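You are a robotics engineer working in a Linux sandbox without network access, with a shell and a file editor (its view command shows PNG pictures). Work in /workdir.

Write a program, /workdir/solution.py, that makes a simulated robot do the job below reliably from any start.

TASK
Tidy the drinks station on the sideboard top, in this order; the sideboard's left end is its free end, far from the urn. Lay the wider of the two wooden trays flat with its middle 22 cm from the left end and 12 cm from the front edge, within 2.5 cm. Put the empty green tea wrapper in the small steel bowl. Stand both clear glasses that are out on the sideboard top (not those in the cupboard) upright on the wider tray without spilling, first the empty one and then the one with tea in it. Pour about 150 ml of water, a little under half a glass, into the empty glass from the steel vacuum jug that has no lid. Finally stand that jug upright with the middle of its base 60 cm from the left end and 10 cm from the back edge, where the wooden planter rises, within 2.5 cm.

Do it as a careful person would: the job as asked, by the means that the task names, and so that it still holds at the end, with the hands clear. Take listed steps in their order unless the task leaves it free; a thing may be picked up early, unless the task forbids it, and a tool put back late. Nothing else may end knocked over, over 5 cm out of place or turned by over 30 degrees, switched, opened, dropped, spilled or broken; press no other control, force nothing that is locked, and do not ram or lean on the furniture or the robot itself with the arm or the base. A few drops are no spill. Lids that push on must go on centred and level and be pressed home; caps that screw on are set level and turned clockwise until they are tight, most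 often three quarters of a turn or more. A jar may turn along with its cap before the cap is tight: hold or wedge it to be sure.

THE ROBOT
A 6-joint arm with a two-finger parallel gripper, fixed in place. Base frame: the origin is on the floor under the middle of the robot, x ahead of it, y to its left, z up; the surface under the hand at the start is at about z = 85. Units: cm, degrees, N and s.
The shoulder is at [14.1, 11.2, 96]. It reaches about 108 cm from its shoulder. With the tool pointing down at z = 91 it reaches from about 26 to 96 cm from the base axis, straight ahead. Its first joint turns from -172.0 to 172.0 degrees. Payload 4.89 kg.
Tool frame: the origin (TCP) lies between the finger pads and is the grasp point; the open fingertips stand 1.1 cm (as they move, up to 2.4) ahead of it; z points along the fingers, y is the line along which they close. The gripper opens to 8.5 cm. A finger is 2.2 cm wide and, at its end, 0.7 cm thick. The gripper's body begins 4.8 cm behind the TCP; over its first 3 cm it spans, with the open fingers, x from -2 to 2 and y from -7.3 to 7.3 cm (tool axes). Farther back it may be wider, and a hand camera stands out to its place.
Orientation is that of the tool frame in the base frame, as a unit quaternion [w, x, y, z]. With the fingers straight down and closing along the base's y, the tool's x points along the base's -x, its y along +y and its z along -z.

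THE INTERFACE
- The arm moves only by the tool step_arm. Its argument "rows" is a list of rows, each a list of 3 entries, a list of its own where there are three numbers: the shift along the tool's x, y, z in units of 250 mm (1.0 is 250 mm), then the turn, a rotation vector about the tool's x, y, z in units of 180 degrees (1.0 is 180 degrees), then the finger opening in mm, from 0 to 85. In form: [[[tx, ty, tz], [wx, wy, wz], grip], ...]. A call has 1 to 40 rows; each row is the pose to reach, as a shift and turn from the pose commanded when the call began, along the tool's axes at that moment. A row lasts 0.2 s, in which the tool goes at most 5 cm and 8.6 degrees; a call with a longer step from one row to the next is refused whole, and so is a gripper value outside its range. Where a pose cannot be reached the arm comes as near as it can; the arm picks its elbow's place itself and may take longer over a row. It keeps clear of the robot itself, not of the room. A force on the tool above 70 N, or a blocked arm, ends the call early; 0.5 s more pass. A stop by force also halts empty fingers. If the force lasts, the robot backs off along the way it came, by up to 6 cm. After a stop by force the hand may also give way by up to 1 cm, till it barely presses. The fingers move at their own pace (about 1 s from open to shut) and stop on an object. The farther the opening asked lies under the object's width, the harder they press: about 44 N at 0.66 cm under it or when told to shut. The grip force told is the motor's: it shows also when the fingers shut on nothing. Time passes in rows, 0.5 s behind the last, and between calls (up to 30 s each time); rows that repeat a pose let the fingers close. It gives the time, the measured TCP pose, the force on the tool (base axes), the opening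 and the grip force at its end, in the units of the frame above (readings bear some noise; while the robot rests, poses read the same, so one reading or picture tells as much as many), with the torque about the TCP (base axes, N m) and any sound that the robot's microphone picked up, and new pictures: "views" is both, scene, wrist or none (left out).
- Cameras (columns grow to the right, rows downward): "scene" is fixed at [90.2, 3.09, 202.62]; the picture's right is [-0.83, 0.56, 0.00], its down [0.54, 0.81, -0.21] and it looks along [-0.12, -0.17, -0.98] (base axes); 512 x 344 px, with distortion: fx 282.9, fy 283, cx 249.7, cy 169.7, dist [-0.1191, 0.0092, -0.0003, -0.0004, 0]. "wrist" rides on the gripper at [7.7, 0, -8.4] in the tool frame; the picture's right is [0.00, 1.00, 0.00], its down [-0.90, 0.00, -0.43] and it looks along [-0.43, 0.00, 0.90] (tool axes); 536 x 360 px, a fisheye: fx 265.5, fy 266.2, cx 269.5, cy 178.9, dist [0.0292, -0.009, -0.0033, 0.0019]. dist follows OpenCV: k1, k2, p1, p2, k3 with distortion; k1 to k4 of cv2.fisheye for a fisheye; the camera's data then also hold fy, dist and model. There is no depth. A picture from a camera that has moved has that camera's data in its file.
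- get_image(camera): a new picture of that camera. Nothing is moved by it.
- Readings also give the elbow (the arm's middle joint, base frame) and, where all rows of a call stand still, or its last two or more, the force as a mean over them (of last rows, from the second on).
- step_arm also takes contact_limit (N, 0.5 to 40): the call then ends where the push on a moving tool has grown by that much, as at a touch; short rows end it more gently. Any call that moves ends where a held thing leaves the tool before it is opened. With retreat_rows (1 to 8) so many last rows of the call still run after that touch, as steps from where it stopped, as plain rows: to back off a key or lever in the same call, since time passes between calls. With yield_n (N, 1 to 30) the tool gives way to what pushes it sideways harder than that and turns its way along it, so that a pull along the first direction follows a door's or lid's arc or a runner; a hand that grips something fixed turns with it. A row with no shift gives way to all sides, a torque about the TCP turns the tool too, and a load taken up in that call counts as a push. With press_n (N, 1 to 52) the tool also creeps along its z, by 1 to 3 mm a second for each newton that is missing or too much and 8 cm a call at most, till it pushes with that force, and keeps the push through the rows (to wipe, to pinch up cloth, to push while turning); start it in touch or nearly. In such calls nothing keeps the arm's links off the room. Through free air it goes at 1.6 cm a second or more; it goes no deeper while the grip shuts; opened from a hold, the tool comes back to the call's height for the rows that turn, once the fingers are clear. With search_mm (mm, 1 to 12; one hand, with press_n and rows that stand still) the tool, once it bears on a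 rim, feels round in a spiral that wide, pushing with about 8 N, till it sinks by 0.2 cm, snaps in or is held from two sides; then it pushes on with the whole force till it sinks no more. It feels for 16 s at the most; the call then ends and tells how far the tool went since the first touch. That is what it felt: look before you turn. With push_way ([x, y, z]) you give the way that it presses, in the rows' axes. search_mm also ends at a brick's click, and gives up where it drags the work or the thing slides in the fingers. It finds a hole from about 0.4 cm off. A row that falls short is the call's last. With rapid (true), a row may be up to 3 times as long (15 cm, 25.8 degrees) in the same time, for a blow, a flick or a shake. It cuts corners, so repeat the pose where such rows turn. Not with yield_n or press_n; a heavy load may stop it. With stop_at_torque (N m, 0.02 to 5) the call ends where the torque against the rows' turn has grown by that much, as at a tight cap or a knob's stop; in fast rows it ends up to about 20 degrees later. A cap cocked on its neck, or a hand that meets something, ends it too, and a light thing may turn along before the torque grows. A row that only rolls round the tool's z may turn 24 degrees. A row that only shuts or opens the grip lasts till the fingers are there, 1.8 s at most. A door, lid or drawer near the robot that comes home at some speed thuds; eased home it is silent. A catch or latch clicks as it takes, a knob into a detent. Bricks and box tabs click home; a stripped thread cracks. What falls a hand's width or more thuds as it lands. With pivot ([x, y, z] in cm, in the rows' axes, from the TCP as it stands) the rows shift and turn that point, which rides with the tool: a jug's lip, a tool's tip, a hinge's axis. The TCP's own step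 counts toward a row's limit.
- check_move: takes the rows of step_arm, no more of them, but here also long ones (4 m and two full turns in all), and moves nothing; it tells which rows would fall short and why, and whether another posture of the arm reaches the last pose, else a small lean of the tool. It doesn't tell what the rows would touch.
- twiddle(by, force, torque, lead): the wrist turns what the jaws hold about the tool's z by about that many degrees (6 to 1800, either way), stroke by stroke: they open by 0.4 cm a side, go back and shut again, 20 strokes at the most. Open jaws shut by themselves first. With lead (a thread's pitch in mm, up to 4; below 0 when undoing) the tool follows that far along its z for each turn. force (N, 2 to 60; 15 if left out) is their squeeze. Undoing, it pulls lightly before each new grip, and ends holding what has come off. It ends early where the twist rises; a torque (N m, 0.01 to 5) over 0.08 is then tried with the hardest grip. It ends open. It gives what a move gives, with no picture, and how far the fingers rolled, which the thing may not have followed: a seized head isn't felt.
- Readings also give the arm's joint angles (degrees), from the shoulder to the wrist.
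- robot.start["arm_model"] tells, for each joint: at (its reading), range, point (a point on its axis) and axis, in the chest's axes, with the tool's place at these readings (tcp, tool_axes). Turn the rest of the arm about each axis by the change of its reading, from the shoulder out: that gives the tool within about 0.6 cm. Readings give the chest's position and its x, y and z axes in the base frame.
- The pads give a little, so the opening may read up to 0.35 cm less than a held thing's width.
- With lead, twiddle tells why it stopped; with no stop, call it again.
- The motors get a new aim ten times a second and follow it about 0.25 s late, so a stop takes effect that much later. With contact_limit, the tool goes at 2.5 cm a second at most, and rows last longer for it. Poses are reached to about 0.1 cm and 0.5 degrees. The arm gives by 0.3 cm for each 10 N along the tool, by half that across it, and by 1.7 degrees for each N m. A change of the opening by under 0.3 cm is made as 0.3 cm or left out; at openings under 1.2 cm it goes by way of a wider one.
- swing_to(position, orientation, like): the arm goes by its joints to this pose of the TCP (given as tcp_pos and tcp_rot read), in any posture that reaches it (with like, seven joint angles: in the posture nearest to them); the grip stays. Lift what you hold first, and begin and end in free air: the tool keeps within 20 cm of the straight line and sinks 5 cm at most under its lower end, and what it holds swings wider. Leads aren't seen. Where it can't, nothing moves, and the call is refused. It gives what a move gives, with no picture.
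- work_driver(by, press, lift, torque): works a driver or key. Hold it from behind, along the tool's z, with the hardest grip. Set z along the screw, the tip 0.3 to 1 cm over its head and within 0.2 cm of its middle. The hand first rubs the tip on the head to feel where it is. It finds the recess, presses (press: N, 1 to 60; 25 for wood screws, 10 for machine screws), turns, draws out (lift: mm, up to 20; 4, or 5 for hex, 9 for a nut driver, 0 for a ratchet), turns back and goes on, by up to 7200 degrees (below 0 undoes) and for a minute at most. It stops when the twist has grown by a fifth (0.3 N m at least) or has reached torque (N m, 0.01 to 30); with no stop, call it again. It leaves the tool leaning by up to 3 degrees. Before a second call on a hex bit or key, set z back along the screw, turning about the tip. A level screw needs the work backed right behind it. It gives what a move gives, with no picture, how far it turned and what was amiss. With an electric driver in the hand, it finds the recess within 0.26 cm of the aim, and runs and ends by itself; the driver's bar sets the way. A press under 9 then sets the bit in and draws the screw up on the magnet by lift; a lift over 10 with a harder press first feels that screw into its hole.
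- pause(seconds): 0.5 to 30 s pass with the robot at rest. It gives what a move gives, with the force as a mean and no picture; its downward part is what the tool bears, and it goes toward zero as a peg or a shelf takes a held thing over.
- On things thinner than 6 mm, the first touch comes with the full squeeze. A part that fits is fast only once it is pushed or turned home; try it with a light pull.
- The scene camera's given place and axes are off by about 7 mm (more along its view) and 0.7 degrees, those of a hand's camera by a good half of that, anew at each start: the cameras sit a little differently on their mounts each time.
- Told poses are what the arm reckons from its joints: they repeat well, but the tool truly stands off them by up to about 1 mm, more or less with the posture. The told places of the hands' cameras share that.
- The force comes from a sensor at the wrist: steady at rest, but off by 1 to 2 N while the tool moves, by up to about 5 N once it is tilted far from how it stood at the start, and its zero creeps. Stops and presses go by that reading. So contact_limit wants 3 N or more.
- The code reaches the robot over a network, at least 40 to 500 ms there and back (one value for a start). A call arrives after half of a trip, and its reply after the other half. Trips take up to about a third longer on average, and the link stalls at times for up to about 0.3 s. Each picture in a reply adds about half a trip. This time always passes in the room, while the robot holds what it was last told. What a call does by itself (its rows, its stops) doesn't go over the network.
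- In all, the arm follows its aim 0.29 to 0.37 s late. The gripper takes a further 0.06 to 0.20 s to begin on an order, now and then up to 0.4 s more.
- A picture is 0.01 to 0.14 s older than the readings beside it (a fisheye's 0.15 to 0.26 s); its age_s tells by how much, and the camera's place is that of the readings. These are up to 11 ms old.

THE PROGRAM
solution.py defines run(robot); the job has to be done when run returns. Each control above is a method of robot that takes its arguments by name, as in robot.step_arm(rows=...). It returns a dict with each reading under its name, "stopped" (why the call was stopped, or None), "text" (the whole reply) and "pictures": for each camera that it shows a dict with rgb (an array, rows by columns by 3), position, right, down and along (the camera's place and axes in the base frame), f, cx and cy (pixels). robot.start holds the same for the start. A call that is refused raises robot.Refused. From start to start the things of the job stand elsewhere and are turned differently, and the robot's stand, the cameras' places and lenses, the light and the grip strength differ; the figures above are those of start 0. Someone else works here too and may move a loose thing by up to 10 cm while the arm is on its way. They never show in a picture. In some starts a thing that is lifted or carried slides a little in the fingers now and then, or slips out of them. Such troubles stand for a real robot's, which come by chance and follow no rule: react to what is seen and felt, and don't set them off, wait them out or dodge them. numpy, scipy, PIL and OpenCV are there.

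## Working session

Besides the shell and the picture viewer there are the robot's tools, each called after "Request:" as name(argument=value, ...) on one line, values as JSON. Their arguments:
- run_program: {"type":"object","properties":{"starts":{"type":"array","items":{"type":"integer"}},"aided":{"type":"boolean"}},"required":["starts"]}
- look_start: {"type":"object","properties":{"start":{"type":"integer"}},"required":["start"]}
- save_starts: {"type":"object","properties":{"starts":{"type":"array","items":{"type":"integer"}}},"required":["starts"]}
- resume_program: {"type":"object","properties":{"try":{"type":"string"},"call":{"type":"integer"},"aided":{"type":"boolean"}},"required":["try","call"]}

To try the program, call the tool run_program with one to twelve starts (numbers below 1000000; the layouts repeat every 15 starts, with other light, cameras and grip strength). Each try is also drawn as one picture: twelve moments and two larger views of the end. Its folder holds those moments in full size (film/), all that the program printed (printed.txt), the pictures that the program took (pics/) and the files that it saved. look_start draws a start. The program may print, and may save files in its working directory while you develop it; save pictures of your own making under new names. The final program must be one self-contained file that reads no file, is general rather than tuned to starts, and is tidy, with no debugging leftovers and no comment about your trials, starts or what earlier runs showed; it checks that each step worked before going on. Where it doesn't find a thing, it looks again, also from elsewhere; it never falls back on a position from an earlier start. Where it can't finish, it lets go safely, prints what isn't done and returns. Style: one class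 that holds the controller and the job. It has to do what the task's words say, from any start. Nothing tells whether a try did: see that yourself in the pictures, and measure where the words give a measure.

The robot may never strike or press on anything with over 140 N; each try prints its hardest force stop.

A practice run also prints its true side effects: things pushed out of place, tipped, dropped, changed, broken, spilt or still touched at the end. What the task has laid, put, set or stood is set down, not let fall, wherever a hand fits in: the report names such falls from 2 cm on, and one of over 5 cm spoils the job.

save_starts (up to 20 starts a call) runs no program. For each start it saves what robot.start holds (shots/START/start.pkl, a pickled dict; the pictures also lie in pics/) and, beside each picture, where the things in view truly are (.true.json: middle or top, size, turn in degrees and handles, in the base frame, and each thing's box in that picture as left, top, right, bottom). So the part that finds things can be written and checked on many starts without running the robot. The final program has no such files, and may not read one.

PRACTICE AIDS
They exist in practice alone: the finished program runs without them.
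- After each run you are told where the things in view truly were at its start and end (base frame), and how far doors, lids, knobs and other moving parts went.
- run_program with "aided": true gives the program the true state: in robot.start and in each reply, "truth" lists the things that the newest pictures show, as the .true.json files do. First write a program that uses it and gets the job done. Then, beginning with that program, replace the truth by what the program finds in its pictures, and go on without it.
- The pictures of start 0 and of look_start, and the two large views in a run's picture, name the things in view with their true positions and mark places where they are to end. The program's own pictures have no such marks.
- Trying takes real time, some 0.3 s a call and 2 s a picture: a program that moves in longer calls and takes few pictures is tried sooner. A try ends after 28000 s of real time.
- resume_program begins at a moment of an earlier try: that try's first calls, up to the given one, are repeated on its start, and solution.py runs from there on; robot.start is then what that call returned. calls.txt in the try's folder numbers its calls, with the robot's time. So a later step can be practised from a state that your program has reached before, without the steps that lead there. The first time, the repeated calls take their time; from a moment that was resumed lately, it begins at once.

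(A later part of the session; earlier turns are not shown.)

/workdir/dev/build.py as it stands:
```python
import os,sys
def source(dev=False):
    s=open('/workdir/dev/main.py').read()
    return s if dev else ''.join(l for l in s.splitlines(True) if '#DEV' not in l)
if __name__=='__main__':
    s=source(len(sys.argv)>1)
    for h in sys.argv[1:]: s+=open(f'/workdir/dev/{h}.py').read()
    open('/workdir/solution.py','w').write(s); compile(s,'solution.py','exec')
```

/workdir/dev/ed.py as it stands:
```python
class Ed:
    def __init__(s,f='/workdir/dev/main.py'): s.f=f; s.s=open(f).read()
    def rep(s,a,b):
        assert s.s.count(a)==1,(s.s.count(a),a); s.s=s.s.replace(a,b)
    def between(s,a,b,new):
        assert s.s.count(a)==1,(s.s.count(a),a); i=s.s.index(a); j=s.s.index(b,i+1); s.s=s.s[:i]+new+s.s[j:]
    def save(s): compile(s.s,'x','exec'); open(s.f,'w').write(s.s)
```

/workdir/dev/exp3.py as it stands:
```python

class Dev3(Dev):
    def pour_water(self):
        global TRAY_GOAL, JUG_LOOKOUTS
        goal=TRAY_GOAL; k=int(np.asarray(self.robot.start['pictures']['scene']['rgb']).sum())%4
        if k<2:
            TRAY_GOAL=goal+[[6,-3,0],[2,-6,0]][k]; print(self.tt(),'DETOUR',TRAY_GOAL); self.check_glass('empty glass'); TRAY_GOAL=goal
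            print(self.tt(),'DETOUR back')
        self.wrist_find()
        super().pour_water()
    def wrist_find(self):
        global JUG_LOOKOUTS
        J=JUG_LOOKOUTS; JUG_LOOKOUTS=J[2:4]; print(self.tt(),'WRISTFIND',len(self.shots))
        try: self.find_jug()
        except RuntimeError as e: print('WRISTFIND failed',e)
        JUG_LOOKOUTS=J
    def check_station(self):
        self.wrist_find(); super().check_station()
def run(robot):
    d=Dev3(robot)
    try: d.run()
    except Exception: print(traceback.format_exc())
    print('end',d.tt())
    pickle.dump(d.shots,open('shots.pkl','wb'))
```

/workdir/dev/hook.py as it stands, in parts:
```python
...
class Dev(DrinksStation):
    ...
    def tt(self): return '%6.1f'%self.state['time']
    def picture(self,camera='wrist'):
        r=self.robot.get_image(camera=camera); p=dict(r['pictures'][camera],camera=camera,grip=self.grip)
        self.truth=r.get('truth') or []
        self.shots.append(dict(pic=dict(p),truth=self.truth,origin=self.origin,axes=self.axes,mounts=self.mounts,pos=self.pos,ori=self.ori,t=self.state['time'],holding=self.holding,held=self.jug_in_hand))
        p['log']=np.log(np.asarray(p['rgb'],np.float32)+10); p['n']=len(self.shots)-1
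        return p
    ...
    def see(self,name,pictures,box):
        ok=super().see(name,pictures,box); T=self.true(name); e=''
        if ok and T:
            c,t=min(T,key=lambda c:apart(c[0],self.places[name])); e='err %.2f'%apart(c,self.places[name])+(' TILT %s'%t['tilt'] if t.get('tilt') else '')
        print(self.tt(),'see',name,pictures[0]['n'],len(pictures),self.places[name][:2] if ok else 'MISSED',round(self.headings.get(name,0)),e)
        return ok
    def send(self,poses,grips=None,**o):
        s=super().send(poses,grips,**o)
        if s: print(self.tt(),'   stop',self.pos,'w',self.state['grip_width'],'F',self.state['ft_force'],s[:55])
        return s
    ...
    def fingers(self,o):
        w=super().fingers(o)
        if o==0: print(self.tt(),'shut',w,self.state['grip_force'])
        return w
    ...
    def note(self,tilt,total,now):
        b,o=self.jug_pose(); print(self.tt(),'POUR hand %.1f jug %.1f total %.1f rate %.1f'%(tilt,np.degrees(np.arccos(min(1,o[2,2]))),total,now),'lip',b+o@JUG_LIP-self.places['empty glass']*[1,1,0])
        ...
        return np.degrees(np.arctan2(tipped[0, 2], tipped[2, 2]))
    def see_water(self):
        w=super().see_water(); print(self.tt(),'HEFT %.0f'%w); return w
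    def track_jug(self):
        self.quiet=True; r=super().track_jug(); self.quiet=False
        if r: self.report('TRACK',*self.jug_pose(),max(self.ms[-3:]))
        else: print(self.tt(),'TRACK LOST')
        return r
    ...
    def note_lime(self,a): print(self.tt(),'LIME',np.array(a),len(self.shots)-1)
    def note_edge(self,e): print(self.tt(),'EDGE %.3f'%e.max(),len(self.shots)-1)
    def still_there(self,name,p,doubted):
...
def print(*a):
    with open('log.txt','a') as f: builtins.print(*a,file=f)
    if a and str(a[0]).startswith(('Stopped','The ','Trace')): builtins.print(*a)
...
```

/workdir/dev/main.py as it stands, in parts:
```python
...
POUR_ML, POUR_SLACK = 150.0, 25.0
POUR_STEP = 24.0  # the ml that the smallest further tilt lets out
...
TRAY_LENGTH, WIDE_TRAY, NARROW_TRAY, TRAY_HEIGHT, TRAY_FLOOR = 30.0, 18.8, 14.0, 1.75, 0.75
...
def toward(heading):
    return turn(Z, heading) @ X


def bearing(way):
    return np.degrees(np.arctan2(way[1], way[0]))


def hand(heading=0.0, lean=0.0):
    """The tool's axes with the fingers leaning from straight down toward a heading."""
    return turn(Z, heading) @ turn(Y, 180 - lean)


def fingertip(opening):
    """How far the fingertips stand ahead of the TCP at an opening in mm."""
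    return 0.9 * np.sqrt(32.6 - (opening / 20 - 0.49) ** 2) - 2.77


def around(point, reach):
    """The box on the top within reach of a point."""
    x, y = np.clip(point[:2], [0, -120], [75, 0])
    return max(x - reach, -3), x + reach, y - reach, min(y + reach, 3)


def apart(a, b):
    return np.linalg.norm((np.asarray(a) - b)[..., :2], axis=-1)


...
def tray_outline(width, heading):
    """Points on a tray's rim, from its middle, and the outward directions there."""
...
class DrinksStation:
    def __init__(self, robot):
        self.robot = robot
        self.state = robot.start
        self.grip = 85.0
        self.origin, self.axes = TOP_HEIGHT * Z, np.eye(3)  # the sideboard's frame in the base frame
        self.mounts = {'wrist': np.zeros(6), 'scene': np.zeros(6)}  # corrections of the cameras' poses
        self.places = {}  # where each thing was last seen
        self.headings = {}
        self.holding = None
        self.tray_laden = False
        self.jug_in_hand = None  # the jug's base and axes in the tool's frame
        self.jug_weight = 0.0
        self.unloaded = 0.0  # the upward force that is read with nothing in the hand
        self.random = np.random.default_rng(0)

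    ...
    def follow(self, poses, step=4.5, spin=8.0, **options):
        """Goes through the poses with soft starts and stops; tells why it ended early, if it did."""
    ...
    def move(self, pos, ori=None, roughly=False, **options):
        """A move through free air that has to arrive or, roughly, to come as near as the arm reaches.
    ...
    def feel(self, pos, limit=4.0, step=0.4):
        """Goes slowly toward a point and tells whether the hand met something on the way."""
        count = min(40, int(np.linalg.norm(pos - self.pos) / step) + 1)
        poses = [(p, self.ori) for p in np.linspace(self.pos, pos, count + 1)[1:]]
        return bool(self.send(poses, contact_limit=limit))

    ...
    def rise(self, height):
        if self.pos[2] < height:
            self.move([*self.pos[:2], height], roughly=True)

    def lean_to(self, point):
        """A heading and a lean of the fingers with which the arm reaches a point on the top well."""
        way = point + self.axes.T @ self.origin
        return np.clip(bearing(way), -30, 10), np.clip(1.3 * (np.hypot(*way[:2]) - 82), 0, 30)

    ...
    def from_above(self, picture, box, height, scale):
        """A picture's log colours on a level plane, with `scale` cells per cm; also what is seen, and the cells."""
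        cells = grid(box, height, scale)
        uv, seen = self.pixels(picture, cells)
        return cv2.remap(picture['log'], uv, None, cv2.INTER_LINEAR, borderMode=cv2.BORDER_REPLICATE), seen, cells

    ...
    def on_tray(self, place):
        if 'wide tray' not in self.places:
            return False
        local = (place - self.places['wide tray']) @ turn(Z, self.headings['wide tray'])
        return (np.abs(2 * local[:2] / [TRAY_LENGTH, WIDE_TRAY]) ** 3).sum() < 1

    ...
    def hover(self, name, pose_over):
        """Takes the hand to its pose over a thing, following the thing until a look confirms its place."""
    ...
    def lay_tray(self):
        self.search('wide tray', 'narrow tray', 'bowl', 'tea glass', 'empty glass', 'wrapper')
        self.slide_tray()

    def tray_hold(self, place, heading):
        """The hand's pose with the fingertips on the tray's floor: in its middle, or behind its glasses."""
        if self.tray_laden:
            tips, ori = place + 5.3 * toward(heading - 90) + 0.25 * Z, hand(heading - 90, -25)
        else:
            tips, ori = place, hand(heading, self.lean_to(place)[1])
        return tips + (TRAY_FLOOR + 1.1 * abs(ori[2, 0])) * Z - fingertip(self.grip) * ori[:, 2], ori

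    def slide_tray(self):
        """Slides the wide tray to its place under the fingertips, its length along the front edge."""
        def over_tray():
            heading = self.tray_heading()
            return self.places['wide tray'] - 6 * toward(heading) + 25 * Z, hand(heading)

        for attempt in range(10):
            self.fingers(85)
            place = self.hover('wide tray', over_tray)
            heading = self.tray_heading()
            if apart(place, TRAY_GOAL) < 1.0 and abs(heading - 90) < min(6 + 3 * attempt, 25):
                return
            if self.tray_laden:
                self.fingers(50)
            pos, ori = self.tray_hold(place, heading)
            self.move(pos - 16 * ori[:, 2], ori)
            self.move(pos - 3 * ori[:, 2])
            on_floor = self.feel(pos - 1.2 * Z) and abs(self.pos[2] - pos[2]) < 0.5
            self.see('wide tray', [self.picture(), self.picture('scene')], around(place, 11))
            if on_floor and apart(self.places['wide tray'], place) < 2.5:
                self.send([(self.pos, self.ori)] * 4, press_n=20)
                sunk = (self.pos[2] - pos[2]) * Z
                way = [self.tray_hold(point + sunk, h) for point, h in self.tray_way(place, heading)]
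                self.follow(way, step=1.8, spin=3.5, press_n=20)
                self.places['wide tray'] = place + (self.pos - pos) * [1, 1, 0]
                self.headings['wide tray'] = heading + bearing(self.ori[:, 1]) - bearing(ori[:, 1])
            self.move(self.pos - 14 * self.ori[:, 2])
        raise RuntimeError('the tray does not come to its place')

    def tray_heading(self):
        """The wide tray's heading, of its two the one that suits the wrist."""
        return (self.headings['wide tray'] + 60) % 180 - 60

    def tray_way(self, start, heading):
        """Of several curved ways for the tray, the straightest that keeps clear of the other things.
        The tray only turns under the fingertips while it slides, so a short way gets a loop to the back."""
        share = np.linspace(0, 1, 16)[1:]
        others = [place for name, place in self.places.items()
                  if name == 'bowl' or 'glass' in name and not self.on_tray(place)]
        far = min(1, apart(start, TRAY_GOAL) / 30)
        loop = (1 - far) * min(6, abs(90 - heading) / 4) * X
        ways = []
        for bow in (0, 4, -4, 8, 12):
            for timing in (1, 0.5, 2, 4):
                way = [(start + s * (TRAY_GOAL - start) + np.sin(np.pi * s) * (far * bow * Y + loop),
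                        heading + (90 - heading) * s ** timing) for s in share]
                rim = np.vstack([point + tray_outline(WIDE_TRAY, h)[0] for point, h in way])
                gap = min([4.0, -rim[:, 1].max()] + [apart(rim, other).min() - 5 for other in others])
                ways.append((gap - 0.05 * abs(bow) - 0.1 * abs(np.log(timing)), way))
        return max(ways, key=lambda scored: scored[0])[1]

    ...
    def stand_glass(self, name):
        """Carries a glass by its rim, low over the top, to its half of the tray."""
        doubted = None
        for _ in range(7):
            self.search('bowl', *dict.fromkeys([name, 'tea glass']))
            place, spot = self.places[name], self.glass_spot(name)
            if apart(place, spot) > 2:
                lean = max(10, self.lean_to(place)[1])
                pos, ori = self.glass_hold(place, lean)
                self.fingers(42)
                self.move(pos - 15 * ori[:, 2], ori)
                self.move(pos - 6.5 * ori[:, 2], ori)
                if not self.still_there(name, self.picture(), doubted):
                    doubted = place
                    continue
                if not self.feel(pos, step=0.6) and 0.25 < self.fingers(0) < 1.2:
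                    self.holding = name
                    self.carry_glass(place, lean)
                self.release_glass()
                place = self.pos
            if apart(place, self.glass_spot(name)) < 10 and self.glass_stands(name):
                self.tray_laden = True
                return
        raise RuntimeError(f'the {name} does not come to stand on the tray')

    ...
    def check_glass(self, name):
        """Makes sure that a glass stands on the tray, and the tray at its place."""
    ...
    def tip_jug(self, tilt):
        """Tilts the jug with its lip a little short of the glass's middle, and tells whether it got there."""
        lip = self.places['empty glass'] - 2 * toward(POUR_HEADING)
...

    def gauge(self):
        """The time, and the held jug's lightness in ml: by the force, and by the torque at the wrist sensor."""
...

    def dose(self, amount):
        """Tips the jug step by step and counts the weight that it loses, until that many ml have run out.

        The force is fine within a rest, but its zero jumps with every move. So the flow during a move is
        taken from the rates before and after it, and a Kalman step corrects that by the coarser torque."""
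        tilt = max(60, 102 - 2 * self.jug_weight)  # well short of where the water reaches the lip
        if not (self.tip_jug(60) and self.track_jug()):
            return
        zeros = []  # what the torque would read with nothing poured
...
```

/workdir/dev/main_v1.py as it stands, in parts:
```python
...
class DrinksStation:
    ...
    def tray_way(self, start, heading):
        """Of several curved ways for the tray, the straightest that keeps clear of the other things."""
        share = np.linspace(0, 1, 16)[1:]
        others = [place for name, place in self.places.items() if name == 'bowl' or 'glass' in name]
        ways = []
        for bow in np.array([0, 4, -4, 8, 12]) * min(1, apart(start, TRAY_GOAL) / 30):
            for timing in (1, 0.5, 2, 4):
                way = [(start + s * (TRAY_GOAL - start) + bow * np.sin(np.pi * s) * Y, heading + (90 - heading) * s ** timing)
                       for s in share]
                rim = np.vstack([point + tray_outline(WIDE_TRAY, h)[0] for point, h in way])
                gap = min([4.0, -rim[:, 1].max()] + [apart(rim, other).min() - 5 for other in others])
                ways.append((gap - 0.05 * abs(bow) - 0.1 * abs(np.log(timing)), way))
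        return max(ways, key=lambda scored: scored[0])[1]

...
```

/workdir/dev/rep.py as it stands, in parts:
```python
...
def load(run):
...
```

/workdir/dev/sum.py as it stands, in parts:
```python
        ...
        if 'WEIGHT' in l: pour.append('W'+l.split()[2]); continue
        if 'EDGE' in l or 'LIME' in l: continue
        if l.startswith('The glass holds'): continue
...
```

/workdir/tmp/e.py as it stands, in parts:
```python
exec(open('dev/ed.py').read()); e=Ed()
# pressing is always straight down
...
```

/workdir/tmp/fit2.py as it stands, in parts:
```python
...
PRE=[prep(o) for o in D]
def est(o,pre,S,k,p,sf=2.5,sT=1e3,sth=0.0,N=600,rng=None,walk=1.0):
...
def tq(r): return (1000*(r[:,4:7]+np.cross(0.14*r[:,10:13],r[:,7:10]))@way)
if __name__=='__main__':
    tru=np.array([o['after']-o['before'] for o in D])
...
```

```bash
cd /workdir && cat > tmp/fit3.py <<'E'
exec(open('tmp/fit2.py').read().split("if __name__")[0])
def count(o,a=0.43,b=0.75,R=12,q0=5,q1=0.4,lag=1.6,c=0.0,gain_T=1.0,nz=6,cap=1e9):
    dry=[r for r in o['rests'] if r[-1,0]<o['t_dry']+4 and r[0,0]<o['t_dry']]
    wet=[r for r in o['rests'] if r[0,0]>o['t_dry']]
    z0=np.mean([tq(r).mean() for r in dry[-nz:]]); poured=rate=P=0; until=dry[-1][-1,0]
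    for r in wet:
        t=r[:,0]; F=102*r[:,2]; st=np.diff(F)
        loss=F-F[0]
        first,now=(max(0,np.polyfit(t[p],loss[p],1)[0]) for p in (np.s_[:3],np.s_[-3:]))
        un=(t[0]-until)*(a*rate+b*first)+c; P1=P+(q0+q1*un)**2; K=P1/(P1+R*R)
        z=gain_T*(np.mean(tq(r)-loss/gain_T)-z0)-poured-un
        poured=poured+un+K*max(-25,z)+loss[-1]; P=P1*(1-K); rate=now; until=t[-1]
    return poured+lag*now
tru=np.array([o['after']-o['before'] for o in D])
old=np.array([o['last'][2]+1.6*o['last'][3] for o in D])
print([o['run'][2:].replace('_start',':') for o in D])
def show(n,e): print('%-28s mean %5.1f sd %5.1f'%(n,e.mean(),e.std()),' '.join('%d'%v for v in e))
if __name__=='__main__':
  show('old',old-tru)
  for kw in ({},dict(R=1000),dict(R=1),dict(R=20),dict(R=7),dict(b=0.5),dict(b=0.5,R=1000),dict(b=0.3,c=10,R=1000),dict(b=0.5,c=5),dict(nz=3),dict(nz=2,R=1),dict(nz=3,R=1),dict(gain_T=0.9),dict(gain_T=0.9,R=1),dict(lag=0.8)):
    show(str(kw),np.array([count(o,**kw) for o in D])-tru)
  r=np.array([est(o,q,60,7,1.5) for o,q in zip(D,PRE)])[:,0]; show('model',r-tru)
  for w in (0.3,0.5): show('mix',w*r+(1-w)*np.array([count(o) for o in D])-tru)
E
python tmp/fit3.py
```

```text
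['6:21', '6:31', '6:33', '6:41', '6:42', '6:43', '6:44', '6:45', '6:45', '6:46', '6:46', '6:47', '6:49', '7:40', '7:48', '7:52', '7:54', '7:55', '9:20', '9:23', '9:50', '9:50', '9:56']
old                          mean   7.0 sd  20.7 6 12 14 -8 -13 7 4 18 -16 31 38 -7 3 -8 15 -5 15 14 -34 -13 67 0 20
{}                           mean   8.7 sd  20.6 7 13 11 -11 -13 7 6 82 -15 23 38 -5 1 -8 15 -3 15 14 16 -18 9 0 13
{'R': 1000}                  mean   1.9 sd  27.8 5 -16 4 -18 -26 -10 -2 87 -12 54 59 -2 -15 0 4 -27 -2 0 -3 -6 -18 11 -22
{'R': 1}                     mean  11.1 sd  20.6 9 23 11 -12 -7 7 13 80 -14 21 28 -5 8 -5 17 3 19 17 16 -24 23 -4 27
{'R': 20}                    mean   6.9 sd  21.8 7 6 10 -13 -18 4 3 84 -14 28 45 -4 -3 -8 13 -10 10 11 14 -15 0 4 3
{'R': 7}                     mean   9.9 sd  20.3 8 17 12 -11 -10 8 9 80 -15 22 32 -5 5 -6 16 0 17 15 16 -21 17 -3 21
{'b': 0.5}                   mean   4.5 sd  20.7 3 9 7 -15 -19 3 2 78 -18 19 34 -9 -4 -11 11 -10 10 10 12 -20 3 -2 7
{'b': 0.5, 'R': 1000}        mean -10.1 sd  27.4 -3 -29 -8 -29 -36 -24 -13 78 -18 34 46 -14 -26 -15 -9 -39 -15 -10 -20 -20 -26 5 -33
{'b': 0.3, 'c': 10, 'R': 1000} mean  14.1 sd  24.1 19 0 20 -7 -23 4 7 91 5 47 56 6 4 21 18 -19 4 19 16 17 -3 19 -3
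{'b': 0.5, 'c': 5}           mean   9.3 sd  20.3 8 15 12 -10 -14 8 7 81 -14 22 35 -5 1 -6 16 -4 16 16 17 -17 11 0 15
{'nz': 3}                    mean   9.8 sd  20.8 6 11 9 -12 -18 5 13 83 -13 22 41 -3 5 4 17 -5 16 17 17 -13 3 0 18
{'nz': 2, 'R': 1}            mean  11.7 sd  21.6 8 19 12 -8 -21 7 17 82 -17 17 37 -5 12 8 17 -1 19 17 18 -13 23 -14 32
{'nz': 3, 'R': 1}            mean  12.5 sd  20.9 8 22 8 -13 -13 5 21 81 -12 20 35 -3 12 8 19 0 20 21 17 -19 16 -3 32
{'gain_T': 0.9}              mean  -0.2 sd  21.2 1 0 1 -20 -20 -4 -1 75 -17 15 38 -13 -6 -21 2 -13 3 1 -1 -28 2 -2 2
{'gain_T': 0.9, 'R': 1}      mean  -0.6 sd  20.6 0 7 0 -24 -17 -7 1 70 -17 11 25 -16 -2 -21 1 -9 4 2 -3 -36 13 -8 12
{'lag': 0.8}                 mean   3.2 sd  18.2 4 11 7 -14 -16 1 1 68 -22 9 23 -8 -7 -11 9 -5 12 11 11 -22 4 -3 8
model                        mean  -2.8 sd  17.7 1 -8 13 -9 -33 -17 5 12 -2 -42 -10 1 -13 43 6 -4 -5 14 -7 -4 -26 13 9
mix                          mean   5.3 sd  15.6 5 6 12 -10 -19 0 6 61 -11 3 23 -3 -2 7 12 -3 9 14 9 -14 -1 3 12
mix                          mean   2.9 sd  13.9 4 2 12 -10 -23 -5 6 47 -8 -9 13 -2 -6 17 11 -4 5 14 4 -11 -8 6 11
```

```bash
cd /workdir && cat > tmp/mv.py <<'E'
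import pickle,glob,numpy as np,sys
np.set_printoptions(precision=1, suppress=True, linewidth=200)
for f in sorted(glob.glob('runs/0[12]*/shots.pkl')):
    run=f.split('/')[1]
    if int(run[:3])<18 or run[:3]=='028': continue
    sh=pickle.load(open(f,'rb')); last={}; out=[]
    for i,s in enumerate(sh):
        for t in s['truth']:
            n=t['name']
            if n not in ('wide wooden tray','steel bowl','open vacuum jug','empty tea wrapper','narrow wooden tray'): continue
            c=np.array(t['centre'])
            if n in last:
                c0,t0,i0=last[n]; dd=np.linalg.norm((c-c0)[:2])
                if dd>2.5 and (n in('steel bowl','narrow wooden tray') or (n=='wide wooden tray' and (c[0]>c0[0]+1 or s['t']>130)) or (n=='open vacuum jug' and not any(x['holding']=='jug' for x in sh[i0:i+1])) or (n=='empty tea wrapper' and dd<12 and not any(x['holding']=='wrapper' for x in sh[i0:i+1]))): out.append(f'{n} {t0:.0f}-{s["t"]:.0f}s by {c[:2]-c0[:2]}')
            last[n]=c,s['t'],i
    if out: print(run,out[:4])
E
python tmp/mv.py
```

```text
018_start13 ['wide wooden tray 71-76s by [2.7 8.8]']
018_start14 ['wide wooden tray 78-83s by [9.2 0.6]']
018_start9 ['wide wooden tray 65-70s by [7.5 1.8]']
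020_start14 ['wide wooden tray 61-66s by [8.1 1.1]']
024_start14 ['empty tea wrapper 128-140s by [-5.   0.2]']
024_start29 ['empty tea wrapper 138-150s by [-5.1  0.7]']
024_start33 ['empty tea wrapper 110-122s by [-5.5  0.3]']
024_start34 ['wide wooden tray 72-78s by [ 1.8 -7.3]', 'empty tea wrapper 128-141s by [-5.1  1.5]']
024_start35 ['empty tea wrapper 100-113s by [-5.  -0.1]']
024_start38 ['empty tea wrapper 94-106s by [-5.6  0.7]']
024_start39 ['empty tea wrapper 107-114s by [-5.1  0.1]']
027_start40 ['wide wooden tray 73-80s by [9.6 1.7]']
027_start53 ['wide wooden tray 253-265s by [ 1.9 -2.4]']
027_start54 ['wide wooden tray 74-81s by [8.8 1. ]']
029_start20 ['wide wooden tray 245-258s by [ 4.1 -2.5]']
029_start53 ['wide wooden tray 287-299s by [ 1.2 -2.9]']
029_start56 ['wide wooden tray 262-275s by [ 4.8 -2.7]', 'wide wooden tray 368-380s by [-2.8  1.2]']
029_start57 ['wide wooden tray 281-295s by [ 1.2 -3.8]']
```

```bash
cd /workdir && python - <<'E'
exec(open('dev/ed.py').read()); e=Ed()
e.rep("        self.tray_laden = False\n","")
e.rep("                self.tray_laden = True\n","")
e.between("    def tray_hold(self, place, heading):","    def tray_heading(self):",'''    def tray_hold(self, place, heading):
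        """The hand's pose with the open fingertips on the middle of the tray's floor."""
        ori = hand(heading, self.lean_to(place)[1])
        return place + (TRAY_FLOOR + 1.1 * abs(ori[2, 0])) * Z - fingertip(85) * ori[:, 2], ori

    def hover_over_tray(self):
        def pose():
            heading = self.tray_heading()
            return self.places['wide tray'] - 6 * toward(heading) + 25 * Z, hand(heading)

        self.fingers(85)
        return self.hover('wide tray', pose)

    def slide_tray(self):
        """Slides the wide tray to its place under the fingertips, its length along the front edge."""
        for attempt in range(10):
            place, heading = self.hover_over_tray(), self.tray_heading()
            if apart(place, TRAY_GOAL) < 1.0 and abs(heading - 90) < min(6 + 3 * attempt, 25):
                return
            pos, ori = self.tray_hold(place, heading)
            self.move(pos - 16 * ori[:, 2], ori)
            self.move(pos - 3 * ori[:, 2])
            on_floor = self.feel(pos - 1.2 * Z) and abs(self.pos[2] - pos[2]) < 0.45
            self.see('wide tray', [self.picture(), self.picture('scene')], around(place, 11))
            if on_floor and apart(self.places['wide tray'], place) < 2.5:
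                self.send([(self.pos, self.ori)] * 4, press_n=20)
                sunk = (self.pos[2] - pos[2]) * Z
                way = [self.tray_hold(point + sunk, h) for point, h in self.tray_way(place, heading)]
                self.follow(way, step=1.8, spin=3.5, press_n=20)
                self.places['wide tray'] = place + (self.pos - pos) * [1, 1, 0]
                self.headings['wide tray'] = heading + bearing(self.ori[:, 1]) - bearing(ori[:, 1])
            self.move(self.pos - 14 * self.ori[:, 2])
        raise RuntimeError('the tray does not come to its place')

    def push_tray(self):
        """Pushes the tray with its glasses back to its place by the rim, from one side at a time."""
        for _ in range(8):
            place = self.hover_over_tray()
            if apart(place, TRAY_GOAL) < 1.0:
                return
            outward = max((X, -X, Y, -Y), key=lambda side: side @ (place - TRAY_GOAL))
            rim = (tray_outline(WIDE_TRAY, self.tray_heading())[0] @ outward).max()
            ori = hand(90 * abs(outward[1]), -20 * outward.sum())
            touching = place + (rim + 1.0) * outward + 0.9 * Z - fingertip(55) * ori[:, 2]
            self.fingers(55)
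            self.move(touching + 1.5 * outward + 14 * Z, ori)
            if not self.feel(touching + 1.5 * outward, step=0.6):
                self.feel(touching - outward * (outward @ (place - TRAY_GOAL)), limit=20)
                self.move(self.pos + outward)
            self.rise(22)
        raise RuntimeError('the tray does not come back to its place')

''')
e.rep("""                return
            self.slide_tray()
        raise RuntimeError('the tray does not stay at its place')""","""                return
            self.push_tray()
        raise RuntimeError('the tray does not stay at its place')""")
e.rep("""        others = [place for name, place in self.places.items()
                  if name == 'bowl' or 'glass' in name and not self.on_tray(place)]
""","""        others = [place for name, place in self.places.items() if name == 'bowl' or 'glass' in name]
""")
e.between("    def dose(self, amount):","    def see_water(self):",'''    def inside_glass(self):
        """What the scene camera shows inside the glass that is poured into, on the side away from the jug."""
        base = self.places['empty glass']
        image, _, cells = self.from_above(self.picture('scene'), around(base, 8), 3.0, 3)
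        image = ndimage.gaussian_filter(image - image.mean((0, 1)), (1, 1, 0))
        return image[(apart(cells, base) < 3.3) & (cells[..., 1] < base[1] + 0.5)]

    def dose(self, amount):
        """Tips the jug step by step and counts the weight that it loses, until that many ml have run out.

        The count begins when ripples show in the glass. The force is fine within a rest, but its zero jumps
        with every move. So the flow during a move is taken from the rates before and after it, and a Kalman
        step corrects that by the coarser torque."""
        tilt = max(60, 102 - 2 * self.jug_weight)  # well short of where the water reaches the lip
        if not (self.tip_jug(60) and self.track_jug()):
            return
        views, zeros = [], []  # zeros: what the torque would read with nothing poured
        poured, doubt, rate, moved = 0.0, 0.0, 0.0, None
        while tilt < 120 and poured < amount - POUR_STEP / 2 and self.tip_jug(tilt):
            readings, looked = [self.gauge()], False
            while True:
                readings.append(self.gauge())
                times, forces, torques = np.array(readings).T
                gains = np.maximum(np.diff(forces), -4)  # at rest the flow can only slacken
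                loss = np.r_[0, np.minimum(gains, np.minimum.accumulate(gains) + 14).cumsum()]
                first, now = (max(0, np.polyfit(times[part], loss[part], 1)[0]) for part in (np.s_[:3], np.s_[-3:]))
                unseen = (times[0] - (moved or times[0])) * (0.43 * rate + 0.75 * first)
                zero = np.mean(torques - loss) - poured - unseen
                if not zeros or abs(zero - np.mean(zeros[-6:])) > 50:  # the jug has shifted in the fingers
                    zeros = [zero]
                variance = doubt + (5 + 0.4 * unseen) ** 2
                trust = variance / (variance + 12 ** 2)
                total = poured + unseen + trust * max(-25, zero - np.mean(zeros[-6:])) + loss[-1]
                self.note(tilt, total, now)  #DEV
                if total + 1.6 * now > amount and (poured or loss[-1] > 4):
                    self.tip_jug(tilt - 10)
                    return
                if now < 5:
                    if looked:
                        break
                    if not self.track_jug():
                        return
                    views.append(self.inside_glass())
                    looked = True
            moved = times[-1]
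            changes = np.sqrt((np.diff(views, axis=0) ** 2).mean((1, 2)))
            ripples = len(changes) > 2 and changes[-1] > 2.2 * np.median(changes[:-1]) + 0.005
            self.note_change(changes, ripples)  #DEV
            if poured or ripples or total > max(25, amount / 3):
                poured, doubt, rate = max(total, 1.0), variance * (1 - trust), now
            else:
                zeros.append(torques.mean())
            tilt += np.clip((amount - poured) / 80, 0.5, 1.5)

''')
e.save()
s=open('dev/hook.py').read()
s=s.replace("    def note_edge(","    def note_change(self,c,r): print(self.tt(),'CHANGE',np.round(1000*c[-1:]),r)\n    def note_edge(")
open('dev/hook.py','w').write(s)
open('dev/exp3.py','w').write('''
class Dev3(Dev):
    def pour_water(self):
        global TRAY_GOAL, POUR_ML
        goal=TRAY_GOAL; k=int(np.asarray(self.robot.start['pictures']['scene']['rgb']).sum())%4
        TRAY_GOAL=goal+[[8,-3,0],[2,-8,0],[5,4,0],[7,-7,0]][k]; print(self.tt(),'DETOUR',TRAY_GOAL); self.check_glass('empty glass'); TRAY_GOAL=goal
        print(self.tt(),'DETOUR back')
        super().pour_water()
    first=True
    def dose(self,amount):
        if self.first and int(np.asarray(self.robot.start['pictures']['wrist']['rgb']).sum())%2: amount=110
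        self.first=False; print('AIM',amount); super().dose(amount)
def run(robot):
    d=Dev3(robot)
    try: d.run()
    except Exception: print(traceback.format_exc())
    print('end',d.tt())
    pickle.dump(d.shots,open('shots.pkl','wb'))
''')
s=open('dev/sum.py').read().replace("if 'EDGE' in l or","if 'CHANGE' in l or 'EDGE' in l or"); open('dev/sum.py','w').write(s)
E
python dev/build.py hook exp3
```

```text
(no output)
```

```bash
cd /workdir && sed -i 's/image - image.mean((0, 1)), (1, 1, 0)/image - np.median(image, (0, 1)), (1, 1, 0)/' dev/main.py && python dev/build.py hook exp3
```

```text
(no output)
```

Request:
run_program(starts=[50,51,20,22,45,46,36,58,59,60], aided=true)

```text
start 50: the program ran to its end; ended at 942 s after 511 calls; force stops 0; side effects: none; picture: runs/030_start50/film.png
truly, at the start (base frame, cm): wide wooden tray middle [88.5, 8.8, 85.9], turned -163.0 degrees; sideboard top top [73.9, -57.5, 85.0], turned -90.0 degrees; empty tea wrapper middle [48.7, -45.3, 86.1], its own corners [[45.6, -44.0, 86.1], [46.4, -49.1, 86.0], [53.3, -47.4, 86.0], [51.6, -40.9, 86.2]], 100% lying open; steel bowl middle [54.3, -5.5, 87.6], turned 85.0 degrees; glass middle [82.4, -45.0, 89.3], turned -127.0 degrees; glass middle [80.0, -19.0, 89.3], turned -90.0 degrees; open vacuum jug middle [102.0, 32.7, 99.9], turned 167.0 degrees; jug row's left end top [103.0, -19.5, 85.0], turned -90.0 degrees
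truly, at the end (base frame, cm): wide wooden tray middle [48.9, 19.0, 85.9], turned -90.0 degrees; sideboard top top [73.9, -57.5, 85.0], turned -90.0 degrees; empty tea wrapper middle [53.7, -6.3, 87.2], its own corners [[51.4, -6.0, 86.1], [50.4, -7.1, 85.9], [57.5, -7.0, 85.8], [57.2, -4.4, 86.0]], 31% lying open; steel bowl middle [54.0, -6.2, 87.6], turned 83.0 degrees; glass middle [49.0, 25.8, 90.1], turned -87.0 degrees; glass middle [48.8, 12.2, 90.1], turned -63.0 degrees; open vacuum jug middle [102.2, -17.5, 99.9], turned 74.0 degrees
truly, parts that move: far left sideboard drawer slides from 0 (shut) to 320 (open) mm: 0 at the start, 0 to 0 on the way, 0 at the end; middle left sideboard drawer slides from 0 (shut) to 320 (open) mm: 0 at the start, 0 to 0 on the way, 0 at the end; tea jug lid turns from 0 (shut) to 78 (open) degrees: -0 at the start, -0 to -0 on the way, -0 at the end; water jug lid turns from 0 (shut) to 78 (open) degrees: -0 at the start, -0 to -0 on the way, -0 at the end
The glass holds about 137 ml of water.
The drinks station is tidy.

start 51: the program ran to its end; ended at 758 s after 432 calls; force stops 0; side effects: none; picture: runs/030_start51/film.png
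truly, at the start (base frame, cm): wide wooden tray middle [83.6, 8.2, 85.9], turned -163.0 degrees; sideboard top top [68.9, -57.5, 85.0], turned -90.0 degrees; empty tea wrapper middle [43.7, -45.3, 86.1], its own corners [[40.7, -44.0, 86.1], [41.4, -49.1, 86.0], [48.3, -47.4, 86.0], [46.6, -40.9, 86.2]], 100% lying open; steel bowl middle [54.3, -18.8, 87.6], turned -79.0 degrees; glass middle [78.6, -35.9, 89.3], turned 169.0 degrees; glass middle [69.9, -17.7, 89.3], turned 0.0 degrees; open vacuum jug middle [97.0, 32.7, 99.9], turned 167.0 degrees; jug row's left end top [98.0, -19.5, 85.0], turned -90.0 degrees; torn wrapper scrap middle [54.3, -18.7, 85.5], its own corners [[53.1, -18.9, 85.6], [54.5, -20.4, 85.4], [54.8, -19.1, 85.5], [55.0, -17.0, 85.5]], 100% lying open
truly, at the end (base frame, cm): wide wooden tray middle [43.9, 18.3, 85.9], turned -90.0 degrees; sideboard top top [68.9, -57.5, 85.0], turned -90.0 degrees; empty tea wrapper middle [54.1, -18.4, 87.2], its own corners [[51.6, -18.3, 86.5], [51.0, -19.7, 86.1], [58.0, -18.9, 85.8], [56.4, -16.0, 86.2]], 35% lying open; steel bowl middle [54.3, -18.8, 87.6], turned -79.0 degrees; glass middle [44.1, 25.2, 90.1], turned -157.0 degrees; glass middle [44.0, 11.9, 90.1], turned 26.0 degrees; open vacuum jug middle [96.0, -16.5, 99.9], turned 86.0 degrees
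truly, parts that move: far left sideboard drawer slides from 0 (shut) to 320 (open) mm: 0 at the start, 0 to 0 on the way, 0 at the end; middle left sideboard drawer slides from 0 (shut) to 320 (open) mm: 0 at the start, 0 to 0 on the way, 0 at the end; tea jug lid turns from 0 (shut) to 78 (open) degrees: -0 at the start, -0 to -0 on the way, -0 at the end; water jug lid turns from 0 (shut) to 78 (open) degrees: -0 at the start, -0 to -0 on the way, -0 at the end
The glass holds about 169 ml of water.
The drinks station is tidy.

start 20: the program ran to its end; ended at 1020 s after 646 calls; force stops 0; side effects: none; picture: runs/030_start20/film.png
truly, at the start (base frame, cm): wide wooden tray middle [88.5, 8.8, 85.9], turned -163.0 degrees; sideboard top top [73.9, -57.5, 85.0], turned -90.0 degrees; empty tea wrapper middle [48.7, -45.3, 86.1], its own corners [[45.6, -44.0, 86.1], [46.4, -49.1, 86.0], [53.3, -47.4, 86.0], [51.6, -40.9, 86.2]], 100% lying open; steel bowl middle [54.3, -5.5, 87.6], turned 85.0 degrees; glass middle [82.4, -45.0, 89.3], turned -127.0 degrees; glass middle [80.0, -19.0, 89.3], turned -90.0 degrees; open vacuum jug middle [102.0, 32.7, 99.9], turned 167.0 degrees; jug row's left end top [103.0, -19.5, 85.0], turned -90.0 degrees; torn wrapper scrap middle [54.3, -5.6, 85.5], its own corners [[55.5, -5.7, 85.6], [54.5, -3.9, 85.4], [53.9, -5.1, 85.5], [53.2, -7.0, 85.5]], 100% lying open; narrow wooden tray middle [49.0, -45.0, 85.9], turned -90.0 degrees
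truly, at the end (base frame, cm): wide wooden tray middle [48.8, 18.9, 85.9], turned -90.0 degrees; sideboard top top [73.9, -57.5, 85.0], turned -90.0 degrees; empty tea wrapper middle [54.1, -6.4, 86.8], its own corners [[53.4, -6.3, 88.1], [51.3, -7.4, 85.6], [56.2, -8.4, 85.5], [55.0, -4.5, 86.4]], 30% lying open; steel bowl middle [54.0, -6.1, 87.6], turned 83.0 degrees; glass middle [48.9, 25.4, 90.1], turned -86.0 degrees; glass middle [48.7, 12.0, 90.1], turned -63.0 degrees; open vacuum jug middle [101.6, -17.0, 99.9], turned 73.0 degrees
truly, parts that move: far left sideboard drawer slides from 0 (shut) to 320 (open) mm: 0 at the start, 0 to 0 on the way, 0 at the end; middle left sideboard drawer slides from 0 (shut) to 320 (open) mm: 0 at the start, 0 to 0 on the way, 0 at the end; tea jug lid turns from 0 (shut) to 78 (open) degrees: -0 at the start, -0 to -0 on the way, -0 at the end; water jug lid turns from 0 (shut) to 78 (open) degrees: -0 at the start, -0 to -0 on the way, -0 at the end
The glass holds about 162 ml of water.
The drinks station is tidy.

start 22: the program ran to its end; ended at 397 s after 205 calls; force stops 0; side effects: none; picture: runs/030_start22/film.png
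truly, at the start (base frame, cm): wide wooden tray middle [83.8, 2.4, 85.9], turned -163.0 degrees; sideboard top top [68.9, -62.5, 85.0], turned -90.0 degrees; empty tea wrapper middle [43.7, -50.3, 86.1], its own corners [[40.6, -49.0, 86.1], [41.4, -54.1, 86.0], [48.3, -52.4, 86.0], [46.6, -45.9, 86.2]], 100% lying open; steel bowl middle [48.1, -25.9, 87.6], turned -62.0 degrees; glass middle [77.4, -42.6, 89.3], turned 62.0 degrees; glass middle [75.0, -24.0, 89.3], turned -90.0 degrees; open vacuum jug middle [97.0, 27.7, 99.9], turned 167.0 degrees; jug row's left end top [98.0, -24.5, 85.0], turned -90.0 degrees; torn wrapper scrap middle [48.1, -25.8, 85.5], its own corners [[47.0, -26.4, 85.6], [48.8, -27.4, 85.4], [48.6, -26.0, 85.5], [48.2, -24.0, 85.5]], 100% lying open
truly, at the end (base frame, cm): wide wooden tray middle [44.5, 7.0, 85.9], turned -91.0 degrees; sideboard top top [68.9, -62.5, 85.0], turned -90.0 degrees; empty tea wrapper middle [47.9, -26.1, 87.2], its own corners [[45.5, -26.1, 86.2], [44.8, -27.2, 85.8], [51.8, -26.4, 85.8], [50.3, -23.5, 86.8]], 34% lying open; steel bowl middle [48.1, -25.9, 87.6], turned -62.0 degrees; glass middle [45.6, 13.8, 90.1], turned 84.0 degrees; glass middle [44.7, 0.8, 90.1], turned -65.0 degrees; open vacuum jug middle [97.0, 27.7, 99.9], turned 167.0 degrees; jug row's left end top [98.0, -24.5, 85.0], turned -90.0 degrees
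truly, parts that move: far left sideboard drawer slides from 0 (shut) to 320 (open) mm: 0 at the start, 0 to 0 on the way, 0 at the end; middle left sideboard drawer slides from 0 (shut) to 320 (open) mm: 0 at the start, 0 to 0 on the way, 0 at the end; tea jug lid turns from 0 (shut) to 78 (open) degrees: -0 at the start, -0 to -0 on the way, -0 at the end; water jug lid turns from 0 (shut) to 78 (open) degrees: -0 at the start, -0 to -0 on the way, -0 at the end
Stopped: the tray does not come back to its place. Not done: pouring the water; standing the jug in its place; the last check

start 45: the program ran to its end; ended at 729 s after 433 calls; force stops 0; side effects: none; picture: runs/030_start45/film.png
truly, at the start (base frame, cm): wide wooden tray middle [90.0, -1.3, 85.9], turned -163.0 degrees; sideboard top top [73.9, -67.5, 85.0], turned -90.0 degrees; empty tea wrapper middle [48.7, -55.3, 86.1], its own corners [[45.7, -54.0, 86.1], [46.4, -59.1, 86.0], [53.3, -57.4, 86.0], [51.6, -50.9, 86.2]], 100% lying open; steel bowl middle [51.5, -22.2, 87.6], turned -49.0 degrees; glass middle [82.0, -49.1, 89.3], turned 9.0 degrees; glass middle [76.0, -26.2, 89.3], turned -41.0 degrees; open vacuum jug middle [102.0, 22.7, 99.9], turned 167.0 degrees; jug row's left end top [103.0, -29.5, 85.0], turned -90.0 degrees; narrow wooden tray middle [49.0, -55.0, 85.9], turned -90.0 degrees
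truly, at the end (base frame, cm): wide wooden tray middle [48.9, 9.0, 85.9], turned -90.0 degrees; sideboard top top [73.9, -67.5, 85.0], turned -90.0 degrees; empty tea wrapper middle [51.3, -22.5, 87.0], its own corners [[49.1, -21.7, 86.0], [48.1, -22.4, 85.4], [55.2, -22.4, 85.8], [55.0, -20.6, 87.0]], 45% lying open; steel bowl middle [51.5, -22.2, 87.6], turned -49.0 degrees; glass middle [49.3, 15.8, 90.1], turned 42.0 degrees; glass middle [49.1, 2.3, 90.1], turned -17.0 degrees; open vacuum jug middle [101.7, -26.7, 99.9], turned 74.0 degrees
truly, parts that move: far left sideboard drawer slides from 0 (shut) to 320 (open) mm: 0 at the start, 0 to 0 on the way, 0 at the end; tea jug lid turns from 0 (shut) to 78 (open) degrees: -0 at the start, -0 to -0 on the way, -0 at the end; water jug lid turns from 0 (shut) to 78 (open) degrees: -0 at the start, -0 to -0 on the way, -0 at the end
The glass holds about 147 ml of water.
The drinks station is tidy.

start 46: the program ran to its end; ended at 420 s after 219 calls; force stops 0; side effects: none; picture: runs/030_start46/film.png
truly, at the start (base frame, cm): wide wooden tray middle [89.7, 4.6, 85.9], turned -163.0 degrees; sideboard top top [68.9, -62.5, 85.0], turned -90.0 degrees; empty tea wrapper middle [43.7, -50.3, 86.1], its own corners [[40.7, -49.0, 86.1], [41.4, -54.1, 86.0], [48.3, -52.4, 86.0], [46.6, -45.9, 86.2]], 100% lying open; steel bowl middle [57.9, -16.9, 87.6], turned -12.0 degrees; glass middle [77.6, -42.3, 89.3], turned -82.0 degrees; glass middle [75.0, -24.0, 89.3], turned -90.0 degrees; open vacuum jug middle [97.0, 27.7, 99.9], turned 167.0 degrees; jug row's left end top [98.0, -24.5, 85.0], turned -90.0 degrees; torn wrapper scrap middle [57.9, -16.9, 85.5],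 its own corners [[57.5, -18.1, 85.6], [59.5, -17.3, 85.4], [58.3, -16.6, 85.5], [56.6, -15.6, 85.5]], 100% lying open; narrow wooden tray middle [44.0, -50.0, 85.9], turned -90.0 degrees
truly, at the end (base frame, cm): wide wooden tray middle [44.2, 6.2, 85.9], turned -89.0 degrees; sideboard top top [68.9, -62.5, 85.0], turned -90.0 degrees; empty tea wrapper middle [57.7, -15.5, 86.4], its own corners [[56.0, -14.9, 86.3], [55.1, -17.3, 85.9], [59.3, -17.6, 87.8], [59.2, -15.5, 85.4]], 45% lying open; steel bowl middle [57.9, -16.9, 87.6], turned -12.0 degrees; glass middle [44.2, 13.4, 90.1], turned -48.0 degrees; glass middle [44.4, -0.2, 90.1], turned -66.0 degrees; open vacuum jug middle [97.0, 27.7, 99.9], turned 167.0 degrees; jug row's left end top [98.0, -24.5, 85.0], turned -90.0 degrees
truly, parts that move: far left sideboard drawer slides from 0 (shut) to 320 (open) mm: 0 at the start, 0 to 0 on the way, 0 at the end; middle left sideboard drawer slides from 0 (shut) to 320 (open) mm: 0 at the start, 0 to 0 on the way, 0 at the end; tea jug lid turns from 0 (shut) to 78 (open) degrees: -0 at the start, -0 to -0 on the way, -0 at the end; water jug lid turns from 0 (shut) to 78 (open) degrees: -0 at the start, -0 to -0 on the way, -0 at the end
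Stopped: the tray does not come back to its place. Not done: pouring the water; standing the jug in its place; the last check

start 36: the program ran to its end; ended at 471 s after 216 calls; force stops 0; side effects: none; picture: runs/030_start36/film.png
truly, at the start (base frame, cm): wide wooden tray middle [83.6, 8.2, 85.9], turned -163.0 degrees; sideboard top top [68.9, -57.5, 85.0], turned -90.0 degrees; empty tea wrapper middle [43.7, -45.3, 86.1], its own corners [[40.6, -44.0, 86.1], [41.4, -49.1, 86.0], [48.3, -47.4, 86.0], [46.6, -40.9, 86.2]], 100% lying open; steel bowl middle [54.3, -18.8, 87.6], turned -79.0 degrees; glass middle [78.6, -35.9, 89.3], turned 169.0 degrees; glass middle [69.9, -17.7, 89.3], turned 0.0 degrees; open vacuum jug middle [97.0, 32.7, 99.9], turned 167.0 degrees; jug row's left end top [98.0, -19.5, 85.0], turned -90.0 degrees; torn wrapper scrap middle [54.3, -18.7, 85.5], its own corners [[53.1, -18.9, 85.6], [54.5, -20.4, 85.4], [54.7, -19.1, 85.5], [55.0, -17.1, 85.5]], 100% lying open
truly, at the end (base frame, cm): wide wooden tray middle [44.6, 12.0, 85.9], turned -91.0 degrees; sideboard top top [68.9, -57.5, 85.0], turned -90.0 degrees; empty tea wrapper middle [54.4, -18.1, 86.4], its own corners [[52.6, -17.9, 85.9], [52.8, -21.1, 85.4], [55.8, -19.8, 88.9], [55.5, -17.5, 85.4]], 62% lying open; steel bowl middle [54.3, -18.8, 87.6], turned -79.0 degrees; glass middle [44.4, 19.0, 90.1], turned -152.0 degrees; glass middle [44.4, 5.5, 90.1], turned 26.0 degrees; open vacuum jug middle [97.0, 32.7, 99.9], turned 167.0 degrees; jug row's left end top [98.0, -19.5, 85.0], turned -90.0 degrees; far left sideboard drawer middle [48.7, 14.4, 71.5], slid to 0.0 (shut 0.0, open 32.0)
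truly, parts that move: far left sideboard drawer slides from 0 (shut) to 320 (open) mm: 0 at the start, 0 to 0 on the way, 0 at the end; tea jug lid turns from 0 (shut) to 78 (open) degrees: -0 at the start, -0 to -0 on the way, -0 at the end; water jug lid turns from 0 (shut) to 78 (open) degrees: -0 at the start, -0 to -0 on the way, -0 at the end; middle left sideboard drawer slides from 0 (shut) to 320 (open) mm: 0 at the start, 0 to 0 on the way, 0 at the end
Stopped: the tray does not come back to its place. Not done: pouring the water; standing the jug in its place; the last check

start 58: the program ran to its end; ended at 998 s after 677 calls; force stops 0; side effects: none; picture: runs/030_start58/film.png
truly, at the start (base frame, cm): wide wooden tray middle [90.4, 4.2, 85.9], turned -163.0 degrees; sideboard top top [68.9, -62.5, 85.0], turned -90.0 degrees; empty tea wrapper middle [43.7, -50.3, 86.1], its own corners [[40.7, -49.0, 86.1], [41.4, -54.1, 86.0], [48.3, -52.4, 86.0], [46.6, -45.9, 86.2]], 100% lying open; steel bowl middle [53.7, -25.6, 87.6], turned 57.0 degrees; glass middle [84.8, -42.4, 89.3], turned -90.0 degrees; glass middle [79.5, -27.6, 89.3], turned -99.0 degrees; open vacuum jug middle [97.0, 27.7, 99.9], turned 167.0 degrees; jug row's left end top [98.0, -24.5, 85.0], turned -90.0 degrees; narrow wooden tray middle [44.0, -50.0, 85.9], turned -90.0 degrees
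truly, at the end (base frame, cm): wide wooden tray middle [43.7, 14.1, 85.9], turned -90.0 degrees; sideboard top top [68.9, -62.5, 85.0], turned -90.0 degrees; empty tea wrapper middle [53.7, -24.2, 86.2], its own corners [[51.9, -24.1, 85.7], [51.3, -26.2, 85.8], [54.6, -26.1, 88.0], [55.1, -23.1, 85.4]], 45% lying open; steel bowl middle [53.7, -25.6, 87.6], turned 57.0 degrees; glass middle [43.8, 21.0, 90.1], turned -53.0 degrees; glass middle [44.0, 7.6, 90.1], turned -75.0 degrees; open vacuum jug middle [96.3, -21.8, 99.9], turned 85.0 degrees
truly, parts that move: far left sideboard drawer slides from 0 (shut) to 320 (open) mm: 0 at the start, 0 to 0 on the way, 0 at the end; middle left sideboard drawer slides from 0 (shut) to 320 (open) mm: 0 at the start, 0 to 0 on the way, 0 at the end; tea jug lid turns from 0 (shut) to 78 (open) degrees: -0 at the start, -0 to -0 on the way, -0 at the end; water jug lid turns from 0 (shut) to 78 (open) degrees: -0 at the start, -0 to -0 on the way, -0 at the end
The glass holds about 145 ml of water.
The drinks station is tidy.

start 59: the program ran to its end; ended at 483 s after 232 calls; force stops 0; side effects: none; picture: runs/030_start59/film.png
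truly, at the start (base frame, cm): wide wooden tray middle [77.0, 1.0, 85.9], turned -163.0 degrees; sideboard top top [68.9, -62.5, 85.0], turned -90.0 degrees; empty tea wrapper middle [43.7, -50.3, 86.1], its own corners [[40.6, -49.0, 86.1], [41.4, -54.1, 86.0], [48.3, -52.4, 86.0], [46.6, -45.9, 86.2]], 100% lying open; steel bowl middle [49.4, -12.8, 87.6], turned -84.0 degrees; glass middle [76.5, -41.2, 89.3], turned 162.0 degrees; glass middle [75.0, -24.0, 89.3], turned -90.0 degrees; open vacuum jug middle [97.0, 27.7, 99.9], turned 167.0 degrees; jug row's left end top [98.0, -24.5, 85.0], turned -90.0 degrees
truly, at the end (base frame, cm): wide wooden tray middle [44.9, 6.1, 85.9], turned -96.0 degrees; sideboard top top [68.9, -62.5, 85.0], turned -90.0 degrees; empty tea wrapper middle [49.2, -12.9, 87.1], its own corners [[47.0, -12.2, 86.2], [46.0, -13.1, 85.4], [53.1, -13.3, 85.8], [53.1, -11.0, 86.9]], 34% lying open; steel bowl middle [49.4, -12.8, 87.6], turned -84.0 degrees; glass middle [45.0, 13.1, 90.1], turned -159.0 degrees; glass middle [44.2, -0.1, 90.1], turned -66.0 degrees; open vacuum jug middle [97.0, 27.7, 99.9], turned 167.0 degrees; jug row's left end top [98.0, -24.5, 85.0], turned -90.0 degrees
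truly, parts that move: tea jug lid turns from 0 (shut) to 78 (open) degrees: -0 at the start, -0 to -0 on the way, -0 at the end; water jug lid turns from 0 (shut) to 78 (open) degrees: -0 at the start, -0 to -0 on the way, -0 at the end
Stopped: the tray does not come back to its place. Not done: pouring the water; standing the jug in its place; the last check

start 60: the program ran to its end; ended at 769 s after 456 calls; force stops 0; side effects: none; picture: runs/030_start60/film.png
truly, at the start (base frame, cm): wide wooden tray middle [90.0, -1.3, 85.9], turned -163.0 degrees; sideboard top top [73.9, -67.5, 85.0], turned -90.0 degrees; empty tea wrapper middle [48.7, -55.3, 86.1], its own corners [[45.6, -54.0, 86.1], [46.4, -59.1, 86.0], [53.3, -57.4, 86.0], [51.6, -50.9, 86.2]], 100% lying open; steel bowl middle [51.5, -22.2, 87.6], turned -49.0 degrees; glass middle [82.0, -49.1, 89.3], turned 9.0 degrees; glass middle [76.0, -26.2, 89.3], turned -41.0 degrees; open vacuum jug middle [102.0, 22.7, 99.9], turned 167.0 degrees; jug row's left end top [103.0, -29.5, 85.0], turned -90.0 degrees; torn wrapper scrap middle [51.5, -22.1, 85.5], its own corners [[50.5, -23.0, 85.6], [52.5, -23.5, 85.4], [52.0, -22.2, 85.5], [51.2, -20.4, 85.5]], 100% lying open
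truly, at the end (base frame, cm): wide wooden tray middle [48.9, 8.4, 85.9], turned -90.0 degrees; sideboard top top [73.9, -67.5, 85.0], turned -90.0 degrees; empty tea wrapper middle [50.9, -24.2, 86.9], its own corners [[48.6, -23.4, 86.0], [47.8, -23.9, 85.3], [54.9, -24.5, 85.9], [54.1, -22.3, 87.1]], 45% lying open; steel bowl middle [51.2, -23.8, 87.6], turned -48.0 degrees; glass middle [48.9, 15.3, 90.1], turned 52.0 degrees; glass middle [49.2, 1.8, 90.1], turned -17.0 degrees; open vacuum jug middle [101.6, -26.7, 99.9], turned 66.0 degrees
truly, parts that move: far left sideboard drawer slides from 0 (shut) to 320 (open) mm: 0 at the start, 0 to 0 on the way, 0 at the end; middle left sideboard drawer slides from 0 (shut) to 320 (open) mm: 0 at the start, 0 to 0 on the way, 0 at the end; tea jug lid turns from 0 (shut) to 78 (open) degrees: -0 at the start, -0 to -0 on the way, -0 at the end; water jug lid turns from 0 (shut) to 78 (open) degrees: -0 at the start, -0 to -0 on the way, -0 at the end
The glass holds about 137 ml of water.
The drinks station is tidy.
```

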